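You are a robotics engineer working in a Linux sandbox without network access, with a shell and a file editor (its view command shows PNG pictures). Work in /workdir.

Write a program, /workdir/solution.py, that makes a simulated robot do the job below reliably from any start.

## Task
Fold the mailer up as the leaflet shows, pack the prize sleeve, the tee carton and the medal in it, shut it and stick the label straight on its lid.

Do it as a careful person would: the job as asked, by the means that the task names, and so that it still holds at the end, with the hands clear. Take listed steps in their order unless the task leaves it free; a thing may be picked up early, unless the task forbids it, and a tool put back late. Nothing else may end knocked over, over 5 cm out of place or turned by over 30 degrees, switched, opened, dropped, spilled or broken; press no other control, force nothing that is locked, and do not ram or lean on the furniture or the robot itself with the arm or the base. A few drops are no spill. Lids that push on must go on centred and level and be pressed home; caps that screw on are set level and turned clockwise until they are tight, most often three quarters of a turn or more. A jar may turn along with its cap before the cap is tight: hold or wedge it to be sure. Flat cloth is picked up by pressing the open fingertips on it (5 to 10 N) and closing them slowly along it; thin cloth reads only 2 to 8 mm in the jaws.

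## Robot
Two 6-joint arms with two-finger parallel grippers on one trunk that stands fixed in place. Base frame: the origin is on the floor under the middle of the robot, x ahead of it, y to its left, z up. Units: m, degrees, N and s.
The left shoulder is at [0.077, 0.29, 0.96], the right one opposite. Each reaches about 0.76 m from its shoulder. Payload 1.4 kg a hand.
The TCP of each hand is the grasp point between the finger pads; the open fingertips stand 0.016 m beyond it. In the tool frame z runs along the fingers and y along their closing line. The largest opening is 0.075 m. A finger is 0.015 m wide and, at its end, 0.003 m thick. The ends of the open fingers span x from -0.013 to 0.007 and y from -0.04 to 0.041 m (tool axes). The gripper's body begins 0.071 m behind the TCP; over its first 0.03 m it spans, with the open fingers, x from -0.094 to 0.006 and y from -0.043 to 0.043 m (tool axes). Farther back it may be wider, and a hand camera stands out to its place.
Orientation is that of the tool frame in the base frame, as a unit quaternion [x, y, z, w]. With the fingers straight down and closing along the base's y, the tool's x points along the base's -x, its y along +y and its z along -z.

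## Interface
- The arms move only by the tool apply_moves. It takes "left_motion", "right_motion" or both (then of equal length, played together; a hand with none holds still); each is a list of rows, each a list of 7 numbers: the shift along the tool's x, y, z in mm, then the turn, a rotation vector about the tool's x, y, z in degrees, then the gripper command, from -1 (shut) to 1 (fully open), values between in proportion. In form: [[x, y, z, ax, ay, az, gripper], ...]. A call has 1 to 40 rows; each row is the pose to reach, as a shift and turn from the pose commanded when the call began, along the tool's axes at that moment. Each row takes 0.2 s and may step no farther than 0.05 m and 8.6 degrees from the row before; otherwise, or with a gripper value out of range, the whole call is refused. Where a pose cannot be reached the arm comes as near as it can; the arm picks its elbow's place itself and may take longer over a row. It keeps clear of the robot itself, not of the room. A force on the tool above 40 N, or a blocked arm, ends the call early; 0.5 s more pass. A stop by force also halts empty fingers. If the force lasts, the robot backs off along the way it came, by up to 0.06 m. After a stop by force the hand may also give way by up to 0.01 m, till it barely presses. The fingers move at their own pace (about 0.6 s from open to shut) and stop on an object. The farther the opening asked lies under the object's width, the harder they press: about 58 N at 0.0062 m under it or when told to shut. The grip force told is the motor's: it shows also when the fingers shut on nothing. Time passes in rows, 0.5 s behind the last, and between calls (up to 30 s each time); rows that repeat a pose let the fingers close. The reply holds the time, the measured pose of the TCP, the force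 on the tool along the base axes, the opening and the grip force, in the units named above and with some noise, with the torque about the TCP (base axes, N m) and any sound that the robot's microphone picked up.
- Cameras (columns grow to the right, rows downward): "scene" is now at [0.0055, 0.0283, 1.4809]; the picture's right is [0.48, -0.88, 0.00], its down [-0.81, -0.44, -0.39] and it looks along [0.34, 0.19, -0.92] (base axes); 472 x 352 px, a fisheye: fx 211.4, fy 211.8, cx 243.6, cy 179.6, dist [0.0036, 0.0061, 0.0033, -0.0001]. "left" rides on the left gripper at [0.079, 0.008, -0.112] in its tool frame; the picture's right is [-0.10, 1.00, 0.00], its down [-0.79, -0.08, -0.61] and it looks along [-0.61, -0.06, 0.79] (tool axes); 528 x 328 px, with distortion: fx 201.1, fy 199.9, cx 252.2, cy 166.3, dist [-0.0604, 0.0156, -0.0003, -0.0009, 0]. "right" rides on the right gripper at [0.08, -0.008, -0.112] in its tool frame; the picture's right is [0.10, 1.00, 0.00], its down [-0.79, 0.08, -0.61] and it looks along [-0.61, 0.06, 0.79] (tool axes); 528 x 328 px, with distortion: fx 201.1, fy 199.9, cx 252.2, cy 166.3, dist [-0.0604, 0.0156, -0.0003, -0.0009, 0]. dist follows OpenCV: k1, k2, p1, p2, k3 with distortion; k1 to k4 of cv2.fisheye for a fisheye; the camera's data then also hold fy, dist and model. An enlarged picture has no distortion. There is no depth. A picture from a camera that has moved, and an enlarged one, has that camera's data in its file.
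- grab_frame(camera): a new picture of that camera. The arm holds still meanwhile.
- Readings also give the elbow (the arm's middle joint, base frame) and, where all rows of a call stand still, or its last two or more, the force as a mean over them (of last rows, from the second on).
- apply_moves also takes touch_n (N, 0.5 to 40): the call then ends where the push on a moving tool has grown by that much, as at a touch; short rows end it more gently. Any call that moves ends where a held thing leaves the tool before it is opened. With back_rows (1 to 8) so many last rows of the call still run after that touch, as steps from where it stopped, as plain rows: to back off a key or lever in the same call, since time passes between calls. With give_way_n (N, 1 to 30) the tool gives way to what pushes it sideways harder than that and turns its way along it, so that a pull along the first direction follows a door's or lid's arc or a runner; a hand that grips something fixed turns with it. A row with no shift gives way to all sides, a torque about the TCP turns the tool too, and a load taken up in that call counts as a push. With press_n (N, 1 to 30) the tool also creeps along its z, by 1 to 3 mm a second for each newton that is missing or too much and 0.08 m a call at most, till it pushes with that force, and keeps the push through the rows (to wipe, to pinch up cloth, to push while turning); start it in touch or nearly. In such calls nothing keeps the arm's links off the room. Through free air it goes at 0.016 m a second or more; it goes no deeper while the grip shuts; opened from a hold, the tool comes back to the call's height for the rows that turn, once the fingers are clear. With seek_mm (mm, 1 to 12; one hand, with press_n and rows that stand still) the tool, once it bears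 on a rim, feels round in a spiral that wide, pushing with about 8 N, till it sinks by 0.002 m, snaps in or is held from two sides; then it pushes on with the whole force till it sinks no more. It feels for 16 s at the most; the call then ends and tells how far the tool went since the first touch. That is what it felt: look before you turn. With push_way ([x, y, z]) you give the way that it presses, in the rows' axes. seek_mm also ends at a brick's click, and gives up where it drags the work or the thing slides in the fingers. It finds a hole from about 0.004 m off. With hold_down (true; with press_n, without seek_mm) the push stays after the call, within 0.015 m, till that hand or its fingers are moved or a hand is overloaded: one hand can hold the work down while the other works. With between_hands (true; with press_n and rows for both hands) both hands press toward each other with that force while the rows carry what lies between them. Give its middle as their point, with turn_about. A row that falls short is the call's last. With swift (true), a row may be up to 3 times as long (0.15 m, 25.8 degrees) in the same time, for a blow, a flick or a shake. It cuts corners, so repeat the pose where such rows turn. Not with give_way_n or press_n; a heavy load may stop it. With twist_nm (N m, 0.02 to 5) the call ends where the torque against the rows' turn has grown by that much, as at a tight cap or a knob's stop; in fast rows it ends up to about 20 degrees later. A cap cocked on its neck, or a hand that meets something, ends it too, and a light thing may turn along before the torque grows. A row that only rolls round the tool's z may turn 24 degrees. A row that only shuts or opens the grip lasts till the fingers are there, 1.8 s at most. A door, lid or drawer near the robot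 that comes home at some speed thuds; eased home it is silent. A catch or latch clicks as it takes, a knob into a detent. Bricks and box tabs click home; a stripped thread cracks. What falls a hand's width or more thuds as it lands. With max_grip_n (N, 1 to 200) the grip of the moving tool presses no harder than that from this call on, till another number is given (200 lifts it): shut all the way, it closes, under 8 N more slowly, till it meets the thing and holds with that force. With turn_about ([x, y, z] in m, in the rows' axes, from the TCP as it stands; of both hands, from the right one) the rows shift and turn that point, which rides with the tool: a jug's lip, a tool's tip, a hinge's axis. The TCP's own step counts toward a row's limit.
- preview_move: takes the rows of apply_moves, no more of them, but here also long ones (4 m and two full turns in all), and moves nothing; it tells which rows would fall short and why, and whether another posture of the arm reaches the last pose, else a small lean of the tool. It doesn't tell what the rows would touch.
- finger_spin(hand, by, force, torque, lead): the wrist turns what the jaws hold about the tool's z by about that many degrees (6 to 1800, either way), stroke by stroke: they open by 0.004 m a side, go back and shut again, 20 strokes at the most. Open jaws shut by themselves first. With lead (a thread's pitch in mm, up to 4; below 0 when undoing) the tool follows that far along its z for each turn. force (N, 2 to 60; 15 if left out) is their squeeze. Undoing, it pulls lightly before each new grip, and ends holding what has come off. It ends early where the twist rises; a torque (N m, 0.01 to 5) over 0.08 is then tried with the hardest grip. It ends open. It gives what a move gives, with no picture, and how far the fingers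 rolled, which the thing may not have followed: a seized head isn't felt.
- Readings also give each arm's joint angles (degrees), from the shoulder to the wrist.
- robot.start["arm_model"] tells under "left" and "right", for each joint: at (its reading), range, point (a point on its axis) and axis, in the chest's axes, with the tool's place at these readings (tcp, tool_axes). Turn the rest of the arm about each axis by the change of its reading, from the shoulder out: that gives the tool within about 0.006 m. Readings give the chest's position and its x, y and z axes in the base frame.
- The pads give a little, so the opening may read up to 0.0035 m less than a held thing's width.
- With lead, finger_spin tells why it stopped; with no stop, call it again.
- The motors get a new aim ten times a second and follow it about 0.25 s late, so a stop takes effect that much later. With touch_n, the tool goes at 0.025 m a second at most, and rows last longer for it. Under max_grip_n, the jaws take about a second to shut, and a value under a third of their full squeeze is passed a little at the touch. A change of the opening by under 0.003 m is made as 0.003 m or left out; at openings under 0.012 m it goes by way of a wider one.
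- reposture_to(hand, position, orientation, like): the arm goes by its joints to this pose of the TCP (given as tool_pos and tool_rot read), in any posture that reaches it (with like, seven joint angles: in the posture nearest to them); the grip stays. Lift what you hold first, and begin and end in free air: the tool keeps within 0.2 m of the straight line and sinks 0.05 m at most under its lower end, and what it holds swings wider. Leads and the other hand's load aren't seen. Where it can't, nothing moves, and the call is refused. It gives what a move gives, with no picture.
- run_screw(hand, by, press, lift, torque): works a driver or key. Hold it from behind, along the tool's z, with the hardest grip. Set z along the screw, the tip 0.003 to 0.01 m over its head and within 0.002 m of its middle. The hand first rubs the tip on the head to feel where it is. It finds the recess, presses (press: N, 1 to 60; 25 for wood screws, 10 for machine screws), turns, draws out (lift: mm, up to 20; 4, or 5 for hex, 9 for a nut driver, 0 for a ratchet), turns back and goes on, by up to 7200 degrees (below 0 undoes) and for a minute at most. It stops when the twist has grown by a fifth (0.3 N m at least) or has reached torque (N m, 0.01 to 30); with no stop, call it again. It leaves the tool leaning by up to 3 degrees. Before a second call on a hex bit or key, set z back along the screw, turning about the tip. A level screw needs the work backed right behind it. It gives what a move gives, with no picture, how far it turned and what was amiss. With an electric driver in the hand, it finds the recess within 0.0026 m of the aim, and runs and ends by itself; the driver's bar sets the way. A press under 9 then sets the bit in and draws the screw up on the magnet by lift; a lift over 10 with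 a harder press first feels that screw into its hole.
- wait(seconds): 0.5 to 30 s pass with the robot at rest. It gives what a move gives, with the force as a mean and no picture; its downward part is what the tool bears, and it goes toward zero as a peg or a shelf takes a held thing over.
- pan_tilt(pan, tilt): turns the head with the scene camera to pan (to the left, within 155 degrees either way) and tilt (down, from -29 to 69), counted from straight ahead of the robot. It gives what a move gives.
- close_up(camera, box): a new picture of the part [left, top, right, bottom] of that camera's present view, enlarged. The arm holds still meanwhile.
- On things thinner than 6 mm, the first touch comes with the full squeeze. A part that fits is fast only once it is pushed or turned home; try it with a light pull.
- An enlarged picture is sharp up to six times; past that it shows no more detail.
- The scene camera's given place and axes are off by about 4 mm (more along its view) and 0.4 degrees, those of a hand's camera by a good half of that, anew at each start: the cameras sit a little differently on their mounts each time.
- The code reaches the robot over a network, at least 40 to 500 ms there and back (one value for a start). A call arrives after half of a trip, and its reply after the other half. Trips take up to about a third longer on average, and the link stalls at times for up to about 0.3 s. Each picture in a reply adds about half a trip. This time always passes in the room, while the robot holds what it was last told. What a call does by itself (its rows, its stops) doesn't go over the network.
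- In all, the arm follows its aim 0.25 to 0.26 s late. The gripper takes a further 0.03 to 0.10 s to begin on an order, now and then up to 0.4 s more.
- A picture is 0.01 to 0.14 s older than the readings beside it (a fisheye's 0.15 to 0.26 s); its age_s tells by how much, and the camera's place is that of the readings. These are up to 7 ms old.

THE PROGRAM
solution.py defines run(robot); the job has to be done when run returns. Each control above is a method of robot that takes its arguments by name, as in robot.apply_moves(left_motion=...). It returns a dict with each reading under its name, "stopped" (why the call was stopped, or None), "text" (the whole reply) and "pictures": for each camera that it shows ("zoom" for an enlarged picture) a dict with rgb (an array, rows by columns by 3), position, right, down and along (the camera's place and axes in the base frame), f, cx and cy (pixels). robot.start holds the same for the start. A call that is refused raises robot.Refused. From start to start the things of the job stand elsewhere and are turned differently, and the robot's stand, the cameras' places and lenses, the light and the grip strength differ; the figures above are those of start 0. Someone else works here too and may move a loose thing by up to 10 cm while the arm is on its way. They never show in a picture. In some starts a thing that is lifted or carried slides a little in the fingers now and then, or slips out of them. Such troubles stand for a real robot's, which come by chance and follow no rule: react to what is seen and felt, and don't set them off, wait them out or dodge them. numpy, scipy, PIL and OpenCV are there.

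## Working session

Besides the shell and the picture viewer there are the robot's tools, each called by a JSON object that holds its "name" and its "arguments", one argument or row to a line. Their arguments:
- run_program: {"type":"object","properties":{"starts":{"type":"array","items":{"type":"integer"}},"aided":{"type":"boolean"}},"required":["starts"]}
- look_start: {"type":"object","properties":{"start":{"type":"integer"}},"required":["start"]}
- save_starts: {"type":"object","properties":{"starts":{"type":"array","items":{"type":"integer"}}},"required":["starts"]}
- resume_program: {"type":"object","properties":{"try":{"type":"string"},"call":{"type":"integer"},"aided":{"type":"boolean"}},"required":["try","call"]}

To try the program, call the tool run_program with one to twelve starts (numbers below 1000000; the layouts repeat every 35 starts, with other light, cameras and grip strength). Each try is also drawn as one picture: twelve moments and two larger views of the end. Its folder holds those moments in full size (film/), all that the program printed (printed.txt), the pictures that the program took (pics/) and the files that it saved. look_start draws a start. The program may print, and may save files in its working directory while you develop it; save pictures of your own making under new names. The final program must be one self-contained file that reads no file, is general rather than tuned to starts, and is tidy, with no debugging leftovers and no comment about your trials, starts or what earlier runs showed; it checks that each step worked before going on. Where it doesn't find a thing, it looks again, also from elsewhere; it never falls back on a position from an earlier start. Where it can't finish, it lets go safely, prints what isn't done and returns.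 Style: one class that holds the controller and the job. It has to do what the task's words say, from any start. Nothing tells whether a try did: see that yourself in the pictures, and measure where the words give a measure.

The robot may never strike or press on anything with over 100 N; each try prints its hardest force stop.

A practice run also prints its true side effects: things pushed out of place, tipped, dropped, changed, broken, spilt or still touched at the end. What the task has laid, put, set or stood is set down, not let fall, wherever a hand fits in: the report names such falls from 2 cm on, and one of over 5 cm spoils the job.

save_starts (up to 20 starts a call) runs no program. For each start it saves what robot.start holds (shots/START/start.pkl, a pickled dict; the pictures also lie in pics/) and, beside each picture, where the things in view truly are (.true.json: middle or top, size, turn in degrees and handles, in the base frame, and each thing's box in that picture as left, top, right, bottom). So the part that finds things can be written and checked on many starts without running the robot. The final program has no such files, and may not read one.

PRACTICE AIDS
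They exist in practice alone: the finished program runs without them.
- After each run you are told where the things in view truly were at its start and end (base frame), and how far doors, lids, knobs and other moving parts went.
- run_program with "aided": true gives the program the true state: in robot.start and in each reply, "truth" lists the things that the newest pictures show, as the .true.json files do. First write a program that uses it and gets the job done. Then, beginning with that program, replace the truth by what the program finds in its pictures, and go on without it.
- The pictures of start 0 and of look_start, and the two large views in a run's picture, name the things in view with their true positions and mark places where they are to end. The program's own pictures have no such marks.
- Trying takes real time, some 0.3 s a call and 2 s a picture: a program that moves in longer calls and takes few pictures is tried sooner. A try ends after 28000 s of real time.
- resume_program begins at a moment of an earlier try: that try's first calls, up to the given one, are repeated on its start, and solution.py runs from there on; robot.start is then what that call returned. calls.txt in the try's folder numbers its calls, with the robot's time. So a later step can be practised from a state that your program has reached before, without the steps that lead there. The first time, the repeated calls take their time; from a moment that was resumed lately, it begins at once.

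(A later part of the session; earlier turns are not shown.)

View /tmp/a.png

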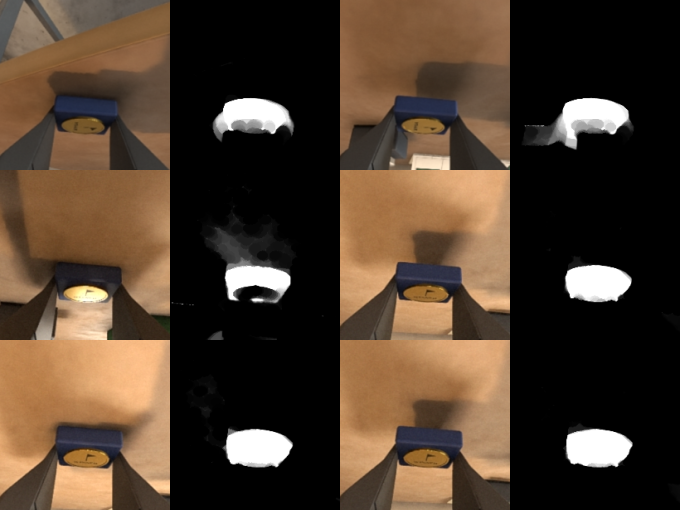

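```bash
cd /workdir && wc -l src/*.py && cat src/c_poses.py
```

```text
   298 src/a_base.py
   176 src/b_vision.py
   222 src/c_poses.py
   236 src/d_control.py
    55 src/e_calib.py
   109 src/f_look.py
    98 src/g_plan.py
   180 src/h_hands.py
   404 src/i_steps.py
    22 src/x2.py
    17 src/x3.py
     3 src/x4.py
    17 src/x5.py
     7 src/x6.py
    90 src/z_dev.py
  1934 total
# ---------------------------------------------------------------- hand poses

TIP = (0, 0, 16)
GENTLE, FIRM = 10, 200  # N that the jaws may press with
HOLDING = 12  # N with which a hand holds the mailer down
# The tool's point `tip` lies `at` a spot and pushes there with `force`.
Pose = namedtuple('Pose', 'at rot width tip force', defaults=(TIP, (0, 0, 0)))
# Fingers astride a panel: where they end and which way they point in the flat blank, and the face of the tool's y.
Grip = namedtuple('Grip', 'panel point heading side')
# A panel's rim is pinched up off the table at one grip, with these forces, and then taken by another at these angles.
Rim = namedtuple('Rim', 'pinch press squeeze grip angles')
# A part of the work: the mailer's folds, each working hand's key poses, and the ways the other hand may hold it.
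Station = namedtuple('Station', 'folds work holds', defaults=([],))


def down(newtons):
    return -newtons * Z


def finger(side, width, x=0):
    """The end of one finger, in tool axes."""
    return x, side * width / 2, 16


def facing(camera, ahead=0, across=0):
    """Fingers down with the camera toward an azimuth, then their tips swung across the box and ahead."""
    return turn(X, ahead) @ turn(Y, across) @ turn(Z, camera) @ turn(X, 180)


def shifted(pose, by=(0, 0, 0), back=0, **changes):
    """The pose moved by an offset and drawn back along its fingers, without its push."""
    return pose._replace(**{'at': np.add(pose.at, by) - back * pose.rot[:, 2], 'force': down(0), **changes})


def placed(hand, pose, place):
    """TCP, tool axes, opening, pushing point (tool axes) and force in the world; place may be a stack."""
    place, flip = np.asarray(place, float), np.array([1, SIDE[hand], 1])
    axes = turn(Z, place[..., 2]) * (SIDE[hand], 1, 1)
    tool, tip = axes @ pose.rot * flip, pose.tip * flip
    return place * (1, 1, 0) + axes @ pose.at - tool @ tip, tool, pose.width, tip, axes @ pose.force


def along(pose_at, keys, step):
    """Poses of a family whose parameters go through the keys."""
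    return [pose_at(*values) for values in [keys[0], *through(keys, step)]]


def astride(grip, angles, push=0):
    rot, shift = folded(grip.panel, angles)
    ahead, across = turn(Z, grip.heading) @ X, grip.side * Z
    return Pose(rot @ (*grip.point, 0) + shift, rot @ np.transpose([np.cross(across, ahead), across, ahead]), 0, TIP, down(push))


def bending(grip, keys, push=0):
    """Poses that hold a panel while its fold angles go through the keys."""
    return [astride(grip, angles, push) for angles in through(keys, 6.5)]


def outward(rim):
    hinge = PANELS[rim.grip.panel][1]
    return hinge / norm(hinge)


def depth(rim):
    return np.subtract(rim.pinch.point, rim.grip.point) @ outward(rim)[:2]


def pinching(rim, tilt=0, width=75, push=0):
    """The inner finger on the panel and the outer one beyond its rim, the hand tilted about the inner one."""
    at = (*rim.pinch.point, 0) - 75 * outward(rim)
    return Pose(at, astride(rim.pinch, 88 + tilt).rot, width, finger(rim.pinch.side, width), down(push))


def scooping(rim, low=3):
    """Poses that set one finger on the table before a lifted rim, slip it under at that height, and lift the panel."""
    edge, held = (*rim.grip.point, 0) + depth(rim) * outward(rim), shifted(astride(rim.grip, rim.angles), width=40)
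    keys = [(15, 45, 38, 0), (6, 12, 35, 0), (4, 3, 35, 1.5), (3, low + 1.5, 35, 0), (-9, low + 2, 35, 0), (-25, low + 7, 35, 0)]
    return [Pose(edge + out * outward(rim) + up * Z, astride(rim.grip, angle).rot, 40, finger(-rim.grip.side, 40), down(push))
            for out, up, angle, push in keys] + [shifted(held, back=depth(rim) - 25), held]


def lifting(rim):
    return [pinching(rim), pinching(rim, 0, push=rim.press), pinching(rim, 30, push=rim.press), *scooping(rim)[::2], scooping(rim)[-1]]


def straddling(lean):
    """One finger inside a side wall and one outside."""
    return turn(Y, lean) @ facing(-90, 28)


def behind_side(angle):
    """The upper finger behind the outer wall, just under its top."""
    rot, shift = folded('outer', angle)
    width, push = 0.43 * max(angle - 20, 0), angle / 50 - 0.6
    return Pose(rot @ (132, -4, -5) + shift, straddling(54), width, finger(1, width), rot @ Z * push)


def raising(angle=45):
    """Poses that stand a side wall up from this angle."""
    path = along(behind_side, [[np.clip(angle - 12, 17, 38)], [90]], 6)
    return [shifted(path[0], (55, 0, 60)), shifted(path[0], (35, 0, 10)), *path, shifted(path[-1], 17 * Z)]


def over_side(x, z, lean, inward, push):
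    """The outer finger keeps the wall upright while the inner one rolls the panel down into the box."""
    width = (86 - x) / cos(lean)
    return Pose((x, -4, z), straddling(lean), width, finger(1, width), (-inward, 0, -push))


def latching(lean):
    """The jaws on a double wall, leaning so that they shear its inner panel down."""
    inner = finger(1, (9 + 38 * sin(lean)) / cos(lean))
    return Pose((75.5, -2, 14), straddling(-lean), 0, inner, (1, 0, -min(0.75 * lean, 8)))


def on_flap(lid, flap, reach, ahead, width, flap_moment, lid_moment, push):
    """One finger on the flap's outer face, bending both creases by moments in N cm; the other behind the lid."""
    rot, shift = folded('flap', (90.8, lid, flap))
    lever = rot @ (0, reach, -1.4)
    at = rot @ PANELS['flap'][1] + shift + lever + 18 * X
    levers = np.cross(X, [lever, at - (0, 49, 58.7)])[:, 1:] / 10
    force = np.r_[0, np.linalg.solve(levers, (flap_moment, lid_moment))] + down(push)
    return Pose(at, facing(0, ahead, 40), width, finger(1, width, 7), force)


def tucking(lid, flap):
    """Poses that curl the flap under the lid from these angles on, and lower it behind the front wall."""
    keys = [(14, 62, 33, 8, 52, 6, 11, 0), (17, 88, 32, 0, 48, 11, 15, 0), (17, 97, 32, 0, 35, 12, 15, 0),
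            (21, 125, 32, 0, 25, 10, 20, 0), (33, 135, 33, 10, 23, 6, 25, 0), (52, 135, 34, 26, 25, 0, 0, 4.5),
            (72, 128, 36, 42, 32, 0, 0, 5.5)]
    keys = np.array([(0, flap, 33, 15, 56, 0, 0, 0)] + [key for key in keys if key[1] > min(flap + 5, 120)])
    keys[:, 0] = np.maximum(keys[:, 0], np.minimum(keys[:, 0] + lid, max(lid, 52)))
    keys[:, 3] = np.maximum(keys[:, 3], keys[:, 0] + keys[:, 1] / 2 - 94)
    return along(on_flap, keys, 4)


def on_lid(at, ahead, width, push):
    """The hind finger on top of the lid, pushing a little toward the front so that it does not slide down the slope."""
    return Pose(at, facing(0, ahead, 40), width, finger(-1, width, 7), (0, -push / 10, -push))


def on_prize(name, lean=30):
    return Pose((27 if name == 'sleeve' else 5) * Z, facing(-90, lean), 0)


def packing(name, hand):
    """Poses that take a prize from beside the box, in front of the wing, to its seat."""
    pose, (x, y, z) = on_prize(name), SEATS[name] * np.array([SIDE[hand], 1, 1])
    keys = [(x, -25, 76), (x, y, 72), (x, y, z + 8), (x, y, z - 1)]
    if name == 'sleeve':  # it must end against the back wall, which it meets in the middle so as not to turn the box
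        keys = [(0, -25, 76), (0, y, 72), (0, y, z + 14), (0, y + 8, z + 10), (x, y + 9, z + 10), (x, y + 11, z - 1)]
    return [shifted(pose, by) for by in [(215, -25, 35), (150, -25, 76), *keys]]


def on_label(tilt, across, y=-23, z=0):
    """The jaws on the label's free end, in the label's frame."""
    return Pose((0, y, SIZES['block'][2] + 1 + z), facing(0, tilt, across), 0)


ROBOT = (0, 0, -90)
PARKED = Pose((450, 225, 220), facing(-90), 75)
SEATS = {'sleeve': (-31, 4, CARD), 'tee carton': (26, 5, CARD), 'medal': (24, 3, CARD + 18)}
LABEL_SEAT, LABEL_TILT = np.array([18, 6, 60]), 60
TUCKED = 64  # from this angle of the lid on, the flap is behind the front wall

FRONT_RIM = Rim(Grip('front', (35, -111), 105, -1), 20, 15, Grip('front', (-32, -81), 112, -1), 35)
EAR_RIM = Rim(Grip('back ear', (129, 72), 170, 1), 15, 9, Grip('back ear', (104, 74), 188, 1), 40)
SIDE_RIM = Rim(Grip('inner', (206, -22), 160, 1), 18, 13, Grip('top', (139, -25), 153, 1), (31, 4))
TOP_STRIP = Grip('top', (142.5, -25), 153, 1)
HANDLE = Grip('back ear', (110, 78.5), 218, 1)
BACK_EAR = Grip('back ear', (112.5, 83), 211.5, 1)
FRONT_EAR = Grip('front ear', (109, -82), 83, 1)
WING = Grip('wing', (105, 159), 230, 1)
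FLAP_END = Grip('flap', (25, 228.6), 225, 1)

BACK_WALL_KEYS = [(50, 65), (85, 25), (105, 0), (146, 0)]
SIDE_KEYS = [(92, 8), (45, 10), (16, 60), (4, 104), (34, 58)]
HOLD_FRONT = astride(Grip('front', (41, -85), 126, -1), 88)
HOLD_BACK = Grip('back ear', (108, 81), 226, 1)
HOLD_SIDE = Pose((80, -27, 42), facing(-90, 30), 0)
HOLD_FLAT = [[Pose((x, 0, 0), facing(*way), 0)] for x in (135, 165, 120)
             for way in [(0, 0, 30), (-45, 20, 25), (-90, 30, 15), (-90, 10, 10), (-60, 40, 15), (-75, 45, 5)]]
HOLD_TRAY = Pose((64, -25, 63), facing(-90, 0, 68), 0)
HOLD_WALL = Pose((79, -15, 60), facing(-90, 0, 50), 0)
BESIDE_LID = Pose((120, -35, 45), facing(0, 0, 45), 75)
HOLD_LABEL = Pose((-10, 22, 57), facing(0, 0, 40), 0, (7, 0, 16), down(7))

ROLL_SIDE = along(over_side, [(62, 80, 52, 1.5, 0), (58, 70, 48, 2, 2), (57, 56, 38, 2, 5), (58, 44, 22, 1.5, 5),
                              (57, 30, 8, 1, 3.5), (54, 13, 0, 0.5, 2)], 3.5)
PULL_SIDE = [Pose((86, -2, 14), straddling(-1), width, finger(-1, width)) for width in (28, 22, 16, 10)]
DOUBLE_WALL = Pose((80, -2, 14), straddling(-1), 0)


def stations():
    def held(grip, *keys):
        return [astride(grip, angles) for angles in [keys[0], *through(keys, 42)]]

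    walls = {'front': 88, 'back': 85}
    tray = dict(walls, **{f'{hand} {panel}': 90 for hand in HANDS for panel in chain('inner')})
    handle = lifting(EAR_RIM) + held(EAR_RIM.grip, 40, 110) + held(HANDLE, (0, 65), (35, 65))
    ears = held(BACK_EAR, (76, 2), (76, 138)) + held(FRONT_EAR, (86, 2), (86, 145))
    ears.append(shifted(ears[0], back=32))
    side = lifting(SIDE_RIM) + [shifted(pinching(SIDE_RIM), (0, -38, 6))]  # the last as its push bends the command
    side += held(SIDE_RIM.grip, *SIDE_KEYS) + raising()[1::5] + [latching(8)]
    flap = held(FLAP_END, (88, 0, 0), (88, -7, 85)) + [shifted(astride(FLAP_END, (88, 0, 55)), back=75)]
    wing = held(WING, (88, 0, 0), (88, 0, 146)) + [shifted(astride(WING, (88, 0, angle)), 20 * Z, 32) for angle in (0, 90)]
    label = [shifted(on_label(LABEL_TILT, slant), LABEL_SEAT * (1, 1, 0)) for slant in (-20, 15)]
    return {
        'front': Station({}, {'left': lifting(FRONT_RIM) + held(FRONT_RIM.grip, 35, 150)}, HOLD_FLAT),
        'ear': Station({'front': 88}, {'left': handle}, HOLD_FLAT),
        'back': Station({'front': 88, 'back': 40}, {'left': held(HANDLE, *BACK_WALL_KEYS, (83, 0))}),
        **{f'{hand} ears': Station(walls, {hand: ears}, HOLD_FLAT) for hand in HANDS},
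        **{f'{hand} side': Station(walls, {hand: side}, [[HOLD_FRONT, astride(HOLD_BACK, (85, 82))]]) for hand in HANDS},
        'packing': Station(tray, {hand: packing('sleeve', hand) + [HOLD_SIDE] for hand in HANDS}),
        **{f'{hand} wing': Station(tray, {hand: wing}, [[HOLD_TRAY]]) for hand in HANDS},
        'lid': Station(tray, {'left': [HOLD_LABEL], 'right': flap + tucking(0, 50)[::-8] + label}),
    }


STATIONS = stations()
```

```bash
cd /workdir && cat src/h_hands.py
```

```text
    # ------------------------------------------------------------ taking and letting go

    def check_place(self):
        view = self.view('scene', outline_points(mailer_solids(self.box, self.folds)), 45, 2)
        astray = (colour_map(view, 'mailer') - render(view, mailer_solids(self.box, self.folds), 1)) * view.seen
        if cv2.erode(np.uint8(astray > 0.5), disc(view, 6)).sum() > 40:
            raise RuntimeError('the mailer was moved')

    def approach(self, hand, pose):
        """Bring a hand near the mailer, and see that the mailer has stayed where it was meanwhile."""
        self.travel(hand, pose)
        self.check_place()

    def clamp(self, hand, pose, thickness=CARD, newtons=FIRM, place=None):
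        """Shut the jaws at a pose, on something of that thickness."""
        self.move(hand, pose, place=place, step=8, hold=2 if newtons > 50 else 5, max_grip_n=newtons)
        self.check_grip(hand, thickness)

    def check_grip(self, hand, thickness=CARD):
        if abs(self.width(hand) - thickness) > 1.7 + thickness / 15:
            raise RuntimeError(f'the {hand} hand holds {self.width(hand):.1f} mm instead of {thickness} mm')

    def take(self, hand, pose, opening=36, back=32, rise=45, **grip):
        ready = shifted(pose, back=back, width=opening)
        self.approach(hand, shifted(ready, rise * Z))
        self.move(hand, ready, shifted(pose, width=opening), step=20, hold=1)
        self.clamp(hand, pose, **grip)

    def draw_off(self, hand, opening=24, back=32, rise=50):
        """Stop pushing, open the jaws where they are and draw them back."""
        tcp, tool, width, tip, _ = self.aim[hand]
        opening, off = max(opening, width), tcp - back * tool[:, 2]
        keys = [(tcp, width), (tcp, opening), (tcp, opening), (off + 0.35 * rise * Z, opening), (off + rise * Z, opening)]
        self.send(self.rows_for({hand: [(at, tool, jaws, tip, np.zeros(3)) for at, jaws in keys]}, 25, 8))

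    def release(self, hand, *way):
        self.draw_off(hand, *way)
        self.park(hand)

    def let_go(self):
        """Free both hands from whatever they are at, first the one that is not holding the work."""
        for hand in sorted(HANDS, key=lambda hand: norm(self.aim[hand][4])) * 3:
            if norm(self.actual(hand)[0] - placed(hand, PARKED, ROBOT)[0]) > 20:
                self.aim[hand] = (*self.actual(hand), self.width(hand), self.aim[hand][3], np.zeros(3))
                with suppress(RuntimeError, self.robot.Refused):
                    self.release(hand, min(self.width(hand) + 20, 75))

    def bear_on(self, hand, pose):
        self.approach(hand, shifted(pose, 70 * Z))
        self.move(hand, shifted(pose, 10 * Z), shifted(pose, 5 * Z), pose, shifted(pose, force=down(3)),
                  shifted(pose, force=down(HOLDING)))

    def hold_down(self, hand, station):
        """Bring the mailer to a station and press it on the table by this hand's side."""
        self.stage(station)
        self.bear_on(hand, *self.best_hold(station, self.box, self.things))

    # ------------------------------------------------------------ moving the mailer and the prizes

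    def push(self, places):
        """Slide the flat blank through these places under the fingertips of both hands."""
        middles, swings = to_world(places, 15 * Y), places[:, 2] - (places[0, 2] + places[-1, 2]) / 2
        frames, aims = np.c_[middles[:, :2], swings - 90], {}
        for hand in HANDS:
            options = [Pose(100 * X, facing(camera, ahead, 15), 0) for camera in (-50, -90) for ahead in (10, -5, 25)]
            pose = max(options, key=lambda pose: self.ease(hand, [pose], frames, self.things).min())
            self.travel(hand, shifted(pose, 70 * Z), frames[0])
            path = [placed(hand, pose, frame) for frame in frames]
            steps = np.diff([aim[0] for aim in path], axis=0)
            pushes = [(*aim[:4], down(5) + 3 * step / (norm(step) + 1)) for aim, step in zip(path[1:], steps)]
            landing = [shifted(pose, height * Z) for height in (70, 40, 15, 8, 3, 0)] + [shifted(pose, force=down(5))] * 2
            aims[hand] = [placed(hand, pose, frames[0]) for pose in landing] + pushes + pushes[-1:] \
                + [placed(hand, pose, frames[-1]) for pose in landing[::-1]]
        self.check_place()
        self.send(self.rows_for(aims, 31, 8))
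        self.park(*HANDS)

    def carry(self, hand, poses, station):
        """Slide the mailer to a station by a panel in the jaws, while the hand goes through the poses."""
        places = self.way(self.box, self.stations[station], self.folds)
        count, thickness = max(len(places), len(poses)), self.width(hand)
        aims = [placed(hand, poses[(i + 1) * (len(poses) - 1) // count], places[(i + 1) * (len(places) - 1) // count]) for i in range(count)]
        self.send(self.rows_for({hand: aims}, 14, 5), hold=2)
        self.box = self.stations[station].copy()
        self.check_grip(hand, max(thickness, CARD))

    def at_station(self, station):
        here, there = self.fitness(station, [self.box, self.stations[station]])
        far = self.apart(self.box, self.stations[station])
        return far < 12 or (far < 45 and here > there - 3.5)

    def stage(self, station):
        """Bring the mailer to a station, with the prizes out of the way."""
        self.clear_way(station)
        for _ in range(12):
            if self.at_station(station):
                return
            places = self.way(self.box, self.stations[station], self.folds)
            if self.folds['front'] < 45:
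                places = places[:len(places) // int(np.ptp(places[:, 2]) // 50 + 1) + 1]
                self.push(places + (places - places[0]) / 4)  # the blank trails the fingers
                self.box = places[-1]
            else:
                pose, thickness, newtons = (HOLD_SIDE, 9, 20) if self.folds['right inner'] > 60 else (HOLD_FRONT, CARD, FIRM)
                hand = max(HANDS, key=lambda hand: self.ease(hand, [pose], places, self.things).min())
                self.take(hand, pose, 46 - 2 * thickness, thickness=thickness, newtons=newtons)
                self.carry(hand, [pose], station)
                self.release(hand, 26, 25, 60)
            self.watch()
        raise RuntimeError('the mailer could not be slid into place')

    def prize_grip(self, name, place, leans, things):
        """The easiest way to take a prize at a place: its ease, the hand, the lean and the prize's frame."""
        frames = np.add(place, np.outer(range(0, 360, 90 if name == 'medal' else 180), Z))
        things, ways = {other: at for other, at in things.items() if other != name}, []
        for hand, lean in product(HANDS, leans):
            pose = shifted(on_prize(name, lean), width=SIZES[name][0] + 24)
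            ease = self.ease(hand, [pose, shifted(pose, 25 * Z, 52)], frames, things)
            ways.append((ease.max() - abs(lean - 30) / 30 - SIDE[hand] * place[1] / 1000, hand, lean, frames[ease.argmax()]))
        return max(ways, key=lambda way: way[0])

    def pick(self, name, hand, lean, frame):
        """Lift a prize a little, or out of the box; gives its outline in tool axes."""
        pose = on_prize(name, lean)
        ready = shifted(pose, width=SIZES[name][0] + 24)
        self.travel(hand, shifted(ready, 25 * Z, 52), frame)
        seen = self.measure(name, frame, hand)
        if seen is not None and norm(seen[:2] - frame[:2]) < 14:
            frame = np.r_[(frame[:2] + seen[:2]) / 2, frame[2]]
        elif seen is not None or missing(self.view('scene', [frame * (1, 1, 0)], 90), name, frame):
            raise RuntimeError(f'the {name} was moved')
        self.awkward.add(name)  # unless the hand gets down to it
        self.move(hand, shifted(ready, 30 * Z), ready, place=frame, step=15, hold=1, touch_n=12)
        self.awkward.remove(name)
        self.clamp(hand, pose, SIZES[name][0] - 1, GENTLE, frame)
        self.sighted = self.sight_in_jaws(hand, name)
        self.move(hand, shifted(pose, (25 if norm(frame[:2] - self.box[:2]) > 110 else 76) * Z), place=frame)
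        del self.things[name]
        tcp, tool = placed(hand, pose, frame)[:2]
        return (outline_points(thing_solids(name, frame), 30) * (1, 1, 0) - tcp) @ tool

    def set_down(self, name, hand, poses, place, slack):
        """Take a prize through the poses, set it down at the last one and let go."""
        self.move(hand, *poses[:-1], place=place, step=10, hold=1)
        self.check_grip(hand, SIZES[name][0] - 1)
        self.move(hand, shifted(poses[-1], force=down(1.5)), place=place, step=4, hold=2)
        self.release(hand, self.width(hand) + slack, 15, 80)

    def shift(self, name, used):
        """Put a prize on a free spot, from which it is easily packed."""
        leans = [lean for lean in (0, 15, 30, 45, 58) if lean < 41 + on_prize(name).at[2]]  # the camera must clear the table
        _, hand, lean, frame = self.prize_grip(name, self.find(name), leans, self.things)
        view = self.overview()
        bare = distance_transform_edt(colour_map(view, 'table') * view.seen + render(view, thing_solids(name, frame), 1) > 0.5)
        spots = np.array(list(product(range(240, 640, 20), range(-560, 561, 20), (-120, -90, -60))), float)
        spots = spots[sample(view, bare, spots) * view.pitch > 55]
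        things = {other: at for other, at in self.things.items() if other != name}
        poses = [shifted(on_prize(name, angle), by, width=75) for angle in (lean, 30) for by in (0, (0, -20, 65))]
        gaps = np.array([np.min(cuboid_distance(spot, SIZES[name], used[:, :3]) - used[:, 3]) for spot in spots])
        gaps = np.minimum(gaps - 10, self.room(spots * (1, 1, 0), things) - 65)
        ease = np.minimum(self.ease(hand, poses, spots, dict(things, **{'open box': self.stations['packing']})), gaps / 2)
        spot = spots[np.argmax(ease - self.apart(spots, frame) / 200)]
        self.travel(hand, shifted(on_prize(name, lean), 25 * Z), spot, self.pick(name, hand, lean, frame))
        self.things[name] = spot
        self.set_down(name, hand, [shifted(on_prize(name, lean), up * Z) for up in (8, 0)], spot, 20)

    def clear_way(self, station):
        """Move those prizes that lie where the work goes on from this station, or that are awkward to pack."""
        loose = [name for name in PRIZES if name not in self.packed]
        view = self.overview()
        for name in loose:
            if name not in self.things or missing(view, name, self.things[name]):
                self.find(name)
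        used = self.used_space(station)
        for name in sorted(loose, key=lambda name: self.things[name][0]):
            place, things = self.things[name], {**self.things, 'open box': self.stations['packing']}
            if np.min(cuboid_distance(place, SIZES[name], used[:, :3]) - used[:, 3]) < (10 if station == 'front' else 0) \
                    or name in self.awkward or self.prize_grip(name, place, [30], things)[0] < 3:
                self.shift(name, used)
```

```bash
cd /workdir && cat src/i_steps.py
```

```text
    # ------------------------------------------------------------ folding

    def angles(self, hand, panel):
        return [self.folds[crease(name, hand)] for name in chain(panel)]

    def expect(self, hand, panel, angles):
        self.folds.update(zip([crease(name, hand) for name in chain(panel)], angles))

    def pinch(self, hand, rim):
        """Press one finger on a flat panel, catch its rim with the other, and tilt the hand to bend the rim up."""
        level = pinching(rim)
        middle = level._replace(at=level.at + 37.5 * outward(rim) - Z, tip=TIP)
        self.approach(hand, shifted(level, 70 * Z))
        self.move(hand, shifted(level, 10 * Z), shifted(level, 5 * Z), middle, shifted(middle, force=down(3)),
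                  shifted(middle, force=down(rim.press)), hold=1, max_grip_n=FIRM)
        self.move(hand, shifted(middle, force=down(rim.press), width=67), hold=1)
        self.move(hand, shifted(middle, force=down(rim.press), width=0), max_grip_n=rim.squeeze)
        first = self.width(hand)
        pivot = self.where(hand, finger(rim.pinch.side, first)) * (1, 1, 0)
        for tilt in (4, 15, 30):
            self.move(hand, pinching(rim, tilt, self.width(hand), rim.press)._replace(at=pivot, width=0), swing=2.5)
            if self.width(hand) < first - 8 - 0.3 * tilt:
                break
        self.move(hand, *(pinching(rim, tilt, 75, push)._replace(at=pivot) for push in (12, 12, 0)),
                  pinching(rim, tilt / 2)._replace(at=pivot + 70 * Z))
        self.park(hand)

    def lift(self, hand, rim):
        """Get a panel that lies flat, or nearly, into the jaws; gives its fold angles there."""
        panel = rim.pinch.panel
        for count in range(7):
            rot, shift = folded(panel, self.angles(hand, panel))
            height = (rot @ ((*rim.pinch.point, 0) - 5 * outward(rim)) + shift)[2] - CARD / 2
            angles = self.angles(hand, rim.grip.panel)
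            if sum(angles) > 24:
                angles[-1] += sum(self.angles(hand, panel)) - sum(angles)
                self.take(hand, astride(rim.grip, angles), 32, depth(rim) + 12, 30)
                return angles
            if count and height > max(10 - count, 6):
                self.approach(hand, scooping(rim)[0])
                self.move(hand, *scooping(rim)[1:3], step=9, hold=2)
                low = self.where(hand, finger(-rim.grip.side, 40))[2]
                self.move(hand, *scooping(rim, low)[3:], step=9, hold=1)
                self.clamp(hand, astride(rim.grip, rim.angles))
                return rim.angles
            self.pinch(hand, rim)
            self.watch({crease(panel, hand): (0, 32)})
        raise RuntimeError(f'the {crease(panel, hand)} panel would not lift')

    def bend(self, hand, grip, keys, push, dwell=0):
        self.move(hand, *bending(grip, keys, push), hold=2)
        if self.width(hand) < CARD / 3:
            raise RuntimeError(f'the {crease(grip.panel, hand)} panel slipped out of the jaws')
        if dwell:
            self.wait(dwell)

    def fold_front(self, hand='left'):
        self.hold_down(OTHER[hand], 'front')
        start = self.lift(hand, FRONT_RIM)
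        self.release(OTHER[hand], 0, 0, 70)
        self.bend(hand, FRONT_RIM.grip, [np.ravel(start), [150]], 6, 20)
        self.bend(hand, FRONT_RIM.grip, [150, 86], 2)
        for side in HANDS:
            self.expect(side, 'front ear', (86, -12))  # the side panels bend the ears back on the way
        self.carry(hand, [astride(FRONT_RIM.grip, 86)], 'ear')
        self.release(hand, 30)

    def fold_handle(self, hand='left'):
        """Bend up one back ear, as a handle for the back wall."""
        self.hold_down(OTHER[hand], 'ear')
        start = np.ravel(self.lift(hand, EAR_RIM))[-1]
        self.bend(hand, EAR_RIM.grip, [start, 112], 3, 6)
        self.bend(hand, EAR_RIM.grip, [112, 65], 1)
        self.expect(hand, 'back ear', (0, 65))
        self.release(hand)
        self.release(OTHER[hand], 0, 0, 70)

    def fold_back(self, hand='left'):
        self.stage('ear' if self.folds['back'] < 40 else 'back')
        start = self.angles(hand, 'back ear')
        self.take(hand, astride(HANDLE, start), 30)
        if start[0] < 40:
            self.bend(hand, HANDLE, [start, (35, 65)], 4)
            self.expect(hand, 'back ear', (35, 65))
            self.carry(hand, bending(HANDLE, [(35, 65), BACK_WALL_KEYS[0]], 1), 'back')
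        self.bend(hand, HANDLE, BACK_WALL_KEYS if start[0] < 40 else [start] + BACK_WALL_KEYS[2:], 6, 20)
        self.bend(hand, HANDLE, [BACK_WALL_KEYS[-1], (83, 0)], 2)
        self.expect(hand, 'back ear', (77, 15))
        self.release(hand)

    def fold_ears(self, hand):
        self.hold_down(OTHER[hand], f'{hand} ears')
        for grip, most in ((BACK_EAR, 138), (FRONT_EAR, 145)):
            start = wall, ear = np.maximum(self.angles(hand, grip.panel), (75, 2))
            if ear < 70:
                self.take(hand, astride(grip, start))
                self.bend(hand, grip, [start, (wall, 60), (wall, most)], 1, 6)
                self.bend(hand, grip, [(wall, most), (wall, 88)], 0)
                self.folds[crease(grip.panel, hand)] = 82
                self.draw_off(hand, 20, 40, 70)
        self.park(hand)
        self.release(OTHER[hand], 0, 0, 70)

    def regrip(self, hand, pose):
        """Slide the jaws along the card in them until their tips truly reach as far as the pose."""
        aim = shifted(pose, width=13)
        for gain in (0, 1, 1, 0.7, 0.7):
            excess = (self.where(hand) - pose.at) @ pose.rot[:, 2]
            if abs(excess) < 1.4:
                break
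            aim = shifted(aim, back=gain * excess)
            self.move(hand, aim, hold=2)
        self.clamp(hand, shifted(aim, width=0))

    def crease_side(self, hand):
        """Break the creases of a side's outer wall and its narrow top, which is too stiff to follow otherwise."""
        self.bend(hand, SIDE_RIM.grip, [self.lift(hand, SIDE_RIM)] + SIDE_KEYS[:2], 1)
        for back in (0, 3, 6):  # jaws that reach over the crease keep it straight
            self.regrip(hand, shifted(astride(TOP_STRIP, SIDE_KEYS[1]), back=back))
            self.bend(hand, TOP_STRIP, SIDE_KEYS[1:4], 5)
            if self.lag(hand) < 25:
                break
            self.bend(hand, TOP_STRIP, SIDE_KEYS[3:0:-1], 0)
        self.wait(4)
        self.bend(hand, TOP_STRIP, SIDE_KEYS[3:], 0)
        self.expect(hand, 'inner', (29, 52, 11))
        self.release(hand, 30, 75, 10)

    def roll_side(self, hand):
        """Stand a side wall up and roll its inner panel over the ears into the box."""
        path = raising(self.folds[f'{hand} outer'])
        self.approach(hand, path[0])
        self.move(hand, *path[1:], step=20)
        for poses in (ROLL_SIDE[:10], ROLL_SIDE[10:]):
            self.move(hand, *poses, step=10, swing=3, hold=1)
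            if self.lag(hand) > 15:
                raise RuntimeError('the inner wall did not roll into the box')
        self.expect(hand, 'inner', (90, 85, 95))
        self.move(hand, *PULL_SIDE, max_grip_n=18)

    def latch_side(self, hand):
        """Work the inner panel down until its tab clicks into the floor's slot."""
        for lean in (12, 14, 16, 16):
            self.clamp(hand, DOUBLE_WALL, 10, 18)
            self.move(hand, *along(latching, [[2], [lean]], 2), hold=3)
            self.move(hand, shifted(latching(lean), width=24), shifted(DOUBLE_WALL, width=16))
            if self.clicked:
                break
        else:
            self.flaws.add(f'the {hand} inner wall was not heard to click')
        self.move(hand, shifted(DOUBLE_WALL, width=50), shifted(DOUBLE_WALL, (0, -6, 72), width=50), max_grip_n=FIRM)
        self.park(hand)

    def fold_side(self, hand):
        holder, station = OTHER[hand], f'{hand} side'
        self.clear_way(station)
        self.take(holder, HOLD_FRONT, 40)
        self.carry(holder, [HOLD_FRONT], station)
        self.move(holder, shifted(HOLD_FRONT, force=down(HOLDING)), hold=1)
        self.folds['front'], self.clicked = 88, False
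        self.watch()
        if sum(self.angles(hand, 'inner')[1:]) < 45:
            self.crease_side(hand)
        if self.folds['back'] < 86.5 and self.folds[f'{holder} outer'] < 45:  # the back ear lies flat only on an upright wall
            self.release(holder, 30)
            self.watch()
            start = self.angles(holder, 'back ear')
            self.take(holder, astride(HOLD_BACK, start), 30)
            self.bend(holder, HOLD_BACK, [start, (90, start[1])], HOLDING)
            self.folds['back'] = 90
        self.watch({f'{hand} outer': (5, 60)})
        self.roll_side(hand)
        self.latch_side(hand)

    # ------------------------------------------------------------ packing and shutting

    def seated(self, name):
        """Whether a prize lies in its place; the tall sleeve must also leave room for the others and for the flap."""
        self.watch()
        seat = np.r_[to_world(self.box, SEATS[name])[:2], self.box[2]]
        if missing(self.view('scene', [seat * (1, 1, 0)], 110), name, seat, SEATS[name][2]):
            return False
        place = self.measure(name, seat, base=CARD) if name == 'sleeve' else None
        if place is None:
            return True
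        corners = to_local(self.box, outline_points(thing_solids(name, place)))
        return corners[:, 0].max() < 2 and corners[:, 1].min() > -45

    def pack(self, name):
        if not self.seated(name):
            self.stage('packing')
            _, hand, lean, frame = self.prize_grip(name, self.find(name), [30], {**self.things, 'open box': self.box})
            path = packing(name, hand)
            self.travel(hand, path[0], load=self.pick(name, hand, lean, frame))
            self.check_grip(hand, SIZES[name][0] - 1)
            if norm(self.sight_in_jaws(hand, name) - self.sighted) > 8:
                self.set_down(name, hand, [shifted(path[0], -low * Z) for low in (20, 33)], self.box, 20)
                raise RuntimeError(f'the {name} slid in the jaws')
            self.move(hand, *path[1:3], step=35, hold=1)
            with suppress(RuntimeError):
                self.watch()
            self.set_down(name, hand, path[3:], self.box, 7)
            if not self.seated(name):
                raise RuntimeError(f'the {name} is not in its place')
        self.packed.append(name)

    def fold_wing(self, hand):
        self.hold_down(OTHER[hand], f'{hand} wing')
        start = self.angles(hand, 'wing')
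        self.take(hand, astride(WING, start), rise=20)
        self.bend(hand, WING, [start, (*start[:2], 146)], 1, 10)
        self.bend(hand, WING, [(*start[:2], 146), (*start[:2], 92)], 0)
        self.folds[f'{hand} wing'] = 86
        self.release(hand, 20, 32, 20)
        self.release(OTHER[hand], 0, 0, 70)

    def fold_flap(self, hand='right'):
        self.stage('lid')
        start = self.angles(hand, 'flap')
        self.take(hand, astride(FLAP_END, start), 44, 65, 0)
        self.bend(hand, FLAP_END, [start, (88, -7, 100)], 3, 8)
        self.bend(hand, FLAP_END, [(88, -7, 100), (88, 0, 58)], 1)
        self.expect(hand, 'flap', (89, 0, 50))
        self.release(hand, 24, 75, 0)

    def tuck_flap(self, hand):
        """Curl the flap in behind the front wall; gives the spot where the hind finger then holds the lid."""
        path, low = tucking(self.folds['lid'], self.folds['flap']), self.folds['lid'] > 25
        if low:  # the push on the flap is then so level that it would slide the mailer off
            self.bear_on(OTHER[hand], HOLD_WALL)
            path = [shifted(pose, -45 * X, force=pose.force) for pose in path]
        self.approach(hand, shifted(path[0], (70, -10, 35)))
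        self.move(hand, shifted(path[0], (30, 5, 28)), shifted(path[0], (0, 4, 10)), path[0], step=12, hold=1, max_grip_n=20)
        self.expect(hand, 'flap', (90, 90, 90))
        self.move(hand, *path, hold=2)
        spot = self.where(hand, finger(-1, 32, 7)) - 2 * Z
        self.move(hand, *along(partial(on_lid, spot), [(42, 32, 5), (10, 40, 4), (0, 64, 4)], 6), hold=2)
        if low:
            self.release(OTHER[hand], 0, 0, 70)
        return spot

    def shut_lid(self, hand='right'):
        """Tuck the flap in and press the lid home."""
        if self.folds['lid'] < TUCKED:
            spot = self.tuck_flap(hand)
        else:
            rot, shift = folded('lid', self.angles(hand, 'lid'))
            spot = rot @ (18, 180, -CARD / 2) + shift
            self.approach(hand, on_lid(spot + 50 * Z, 0, 64, 0))
        up = Z + 0.3 * Y
        for rise in (0, 4, 7, 10, 13):  # the flap springs forward off the prizes, and then the lid can sink
            self.move(hand, on_lid(spot + rise * up, 0, 64, 2), hold=3)
            self.move(hand, on_lid(spot - min(spot[2] - 57, 12) * up, 0, 64, 7 + rise / 3), step=4, hold=2)
            if self.lag(hand) < 4 or self.where(hand)[2] < 68:
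                self.move(hand, on_lid((spot[0], spot[1] - 6, 57), -3, 64, 12), step=5, hold=3)
                self.wait(5)
                break
        self.release(hand, 64, 20, 70)

    def close(self):
        try:
            self.shut_lid()
        finally:
            self.let_go()
            self.watch({'lid': (0, 90)})
            self.watch_lid()
        if self.folds['lid'] < 87:
            raise RuntimeError('the lid stands ajar')

    def label_seat(self):
        return np.r_[to_world(self.box, LABEL_SEAT)[:2], self.box[2]]

    def label_grip(self, hand, label):
        """The tilt and the slant at which the label is best taken from its block."""
        def merit(way):
            poses = [on_label(*way), on_label(*way, -40, 3), on_label(*way, -15, 60)]
            return min(self.ease(hand, poses, label, {'shut box': self.box})[0], 4) + (way[0] - abs(way[1])) / 10

        return max(product((60, 50, 42, 35), (0, 15, -15, -25)), key=merit)

    def peel_label(self, hand, label):
        """Lift the label off its block by its free end; gives the slant of the jaws on it."""
        tilt, slant = self.label_grip(hand, label)
        pose = partial(on_label, tilt, slant)
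        self.travel(hand, shifted(pose(-66, 25), width=30), label)
        self.move(hand, shifted(pose(-52, 3), width=30), shifted(pose(-18, 3), width=30), place=label, step=12, hold=2)
        with suppress(RuntimeError):  # the jaws' snap on the thin label can trip the force stop
            self.move(hand, *(shifted(pose(), width=width) for width in (24, 18, 12, 8, 4, 0)), place=label, hold=3)
        self.move(hand, pose(-21, 20), pose(-15, 40), pose(-15, 70), place=label, step=6, hold=1)
        return slant

    def lay_label(self, hand='right'):
        """Lay the label on the lid, where the other hand pins it."""
        self.watch()
        if self.measure('label', self.label_seat(), base=LABEL_SEAT[2]) is not None:
            return
        label = self.find_block()
        pose = partial(on_label, LABEL_TILT, self.peel_label(hand, label))
        self.travel(hand, pose(-5, 60), self.label_seat())
        held = self.measure('label', self.label_seat(), swing=24, base=pose(-5, 60).at[2], slope=93 - LABEL_TILT)
        if held is None and self.measure('label', label) is not None:
            raise RuntimeError('the label stayed on its block')
        askew = 0 if held is None else held[2] - self.box[2]
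        with suppress(RuntimeError):
            self.watch()
        seat = self.label_seat() - (askew - np.clip(askew, -1, 1)) * Z
        self.move(hand, pose(-16, 50), pose(-16, 27), pose(-21, 13), pose(-23, 2), place=seat, step=5, hold=2)
        self.travel(OTHER[hand], shifted(HOLD_LABEL, (45, 0, 45)))
        self.move(OTHER[hand], shifted(HOLD_LABEL, 12 * Z), shifted(HOLD_LABEL), HOLD_LABEL, step=10, hold=2)
        opened = [shifted(pose(y, z), width=16, tip=finger(1, 16)) for y, z in ((-23, 2), (-23, 2), (-23, 2), (-50, 5), (-85, 20))]
        self.move(hand, *opened, place=seat, step=6)
        self.park(hand)
        self.release(OTHER[hand], 0, 0, 70)

    def press_label(self, hand='right'):
        """Dab the label down all over; wiping would drag the box along."""
        self.watch()
        label = self.measure('label', self.label_seat(), base=LABEL_SEAT[2])
        if label is None:
            raise RuntimeError('the label is not on the lid')
        spots = [Pose((x, y, LABEL_SEAT[2] - 1), facing(-90, 4), 0) for y in range(28, -29, -14) for x in (-20, 0, 20)]
        self.travel(hand, shifted(spots[0], 40 * Z), label)
        self.check_place()
        dabs = [shifted(spot, up * Z, force=down(push)) for spot in spots for up, push in ((7, 0), (3, 0), (0, 5), (0, 5), (0, 5), (7, 0))]
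        self.move(hand, *dabs, place=label, step=25)
        self.release(hand, 0, 0, 70)
        if abs(wrap(label[2] - self.box[2], 180)) > 6:
            self.flaws.add('the label sits askew')

    # ------------------------------------------------------------ the job

    def survey(self):
        self.call('pan_tilt', pan=0, tilt=60)
        self.park(*sorted(HANDS, key=lambda hand: SIDE[hand] * self.read(hand)[0][1]))
        self.leaflet = None
        self.find_table()
        self.watch()
        view = self.view('scene', outline_points(mailer_solids(self.box, {})), 35)
        self.scene_error += self.camera_error(view, view.eye, [4, 4, 6, 0.4, 0.4, 0.4])[0]
        for name in PRIZES:
            self.find(name)
        self.find_block()
        self.plan()

    def fold(self, action, goals, doubts):
        """Do a folding action unless the goals' folds have their least angles, and look at what came of it."""
        def short():
            return [name for name, least in goals.items() if self.folds[name] < least]

        if short():
            try:
                action()
            finally:
                self.let_go()
                self.watch(doubts)
        if short():
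            raise RuntimeError(f'the {" and ".join(short())} fold did not stay')

    def steps(self):
        def fold(action, least, *names, doubts=None):
            return partial(self.fold, action, dict.fromkeys(names, least), {**dict.fromkeys(names, (-15, 105)), **(doubts or {})})

        steps = {'finding the things': self.survey}
        steps.update({f'calibrating the {hand} arm': partial(self.calibrate, hand) for hand in HANDS})
        steps['folding the front wall'] = fold(self.fold_front, 72, 'front')
        steps['bending a back ear'] = fold(self.fold_handle, 45, 'left back ear')
        steps['folding the back wall'] = fold(self.fold_back, 68, 'back', doubts={'left back ear': (-20, 80)})
        for hand in HANDS:
            steps[f'folding the {hand} ears'] = fold(partial(self.fold_ears, hand), 66, f'{hand} back ear', f'{hand} front ear',
                                                     doubts={f'{hand} wing': (-10, 70)})
        for hand in HANDS:
            steps[f'folding the {hand} side wall'] = fold(partial(self.fold_side, hand), 72, f'{hand} outer', f'{hand} inner',
                                                          doubts={f'{hand} top': (0, 95)})
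        steps.update({f'packing the {name}': partial(self.pack, name) for name in PRIZES})
        steps.update({f'folding the {hand} wing': fold(partial(self.fold_wing, hand), 72, f'{hand} wing') for hand in HANDS})
        steps['folding the flap'] = fold(self.fold_flap, 24, 'flap')
        steps['shutting the lid'] = self.close
        steps['laying the label on'] = self.lay_label
        steps['pressing the label down'] = self.press_label
        return steps

    def attempt(self, step):
        """Do a step, again if it goes wrong; gives what went wrong at last, or None."""
        for _ in range(5):
            try:
                self.let_go()
                return step()
            except (RuntimeError, self.robot.Refused) as error:
                trouble = error
        self.let_go()
        return trouble

    def run(self):
        steps = self.steps()
        for index, name in enumerate(steps):
            trouble = self.attempt(steps[name])
            if trouble:
                print(f'Gave up {name}: {trouble}. Not done: {", ".join(list(steps)[index:])}.')
                return
        print(', but '.join(['The mailer is folded, packed, shut and labelled', *self.flaws]) + '.')


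def run(robot):
    MailerJob(robot).run()
```

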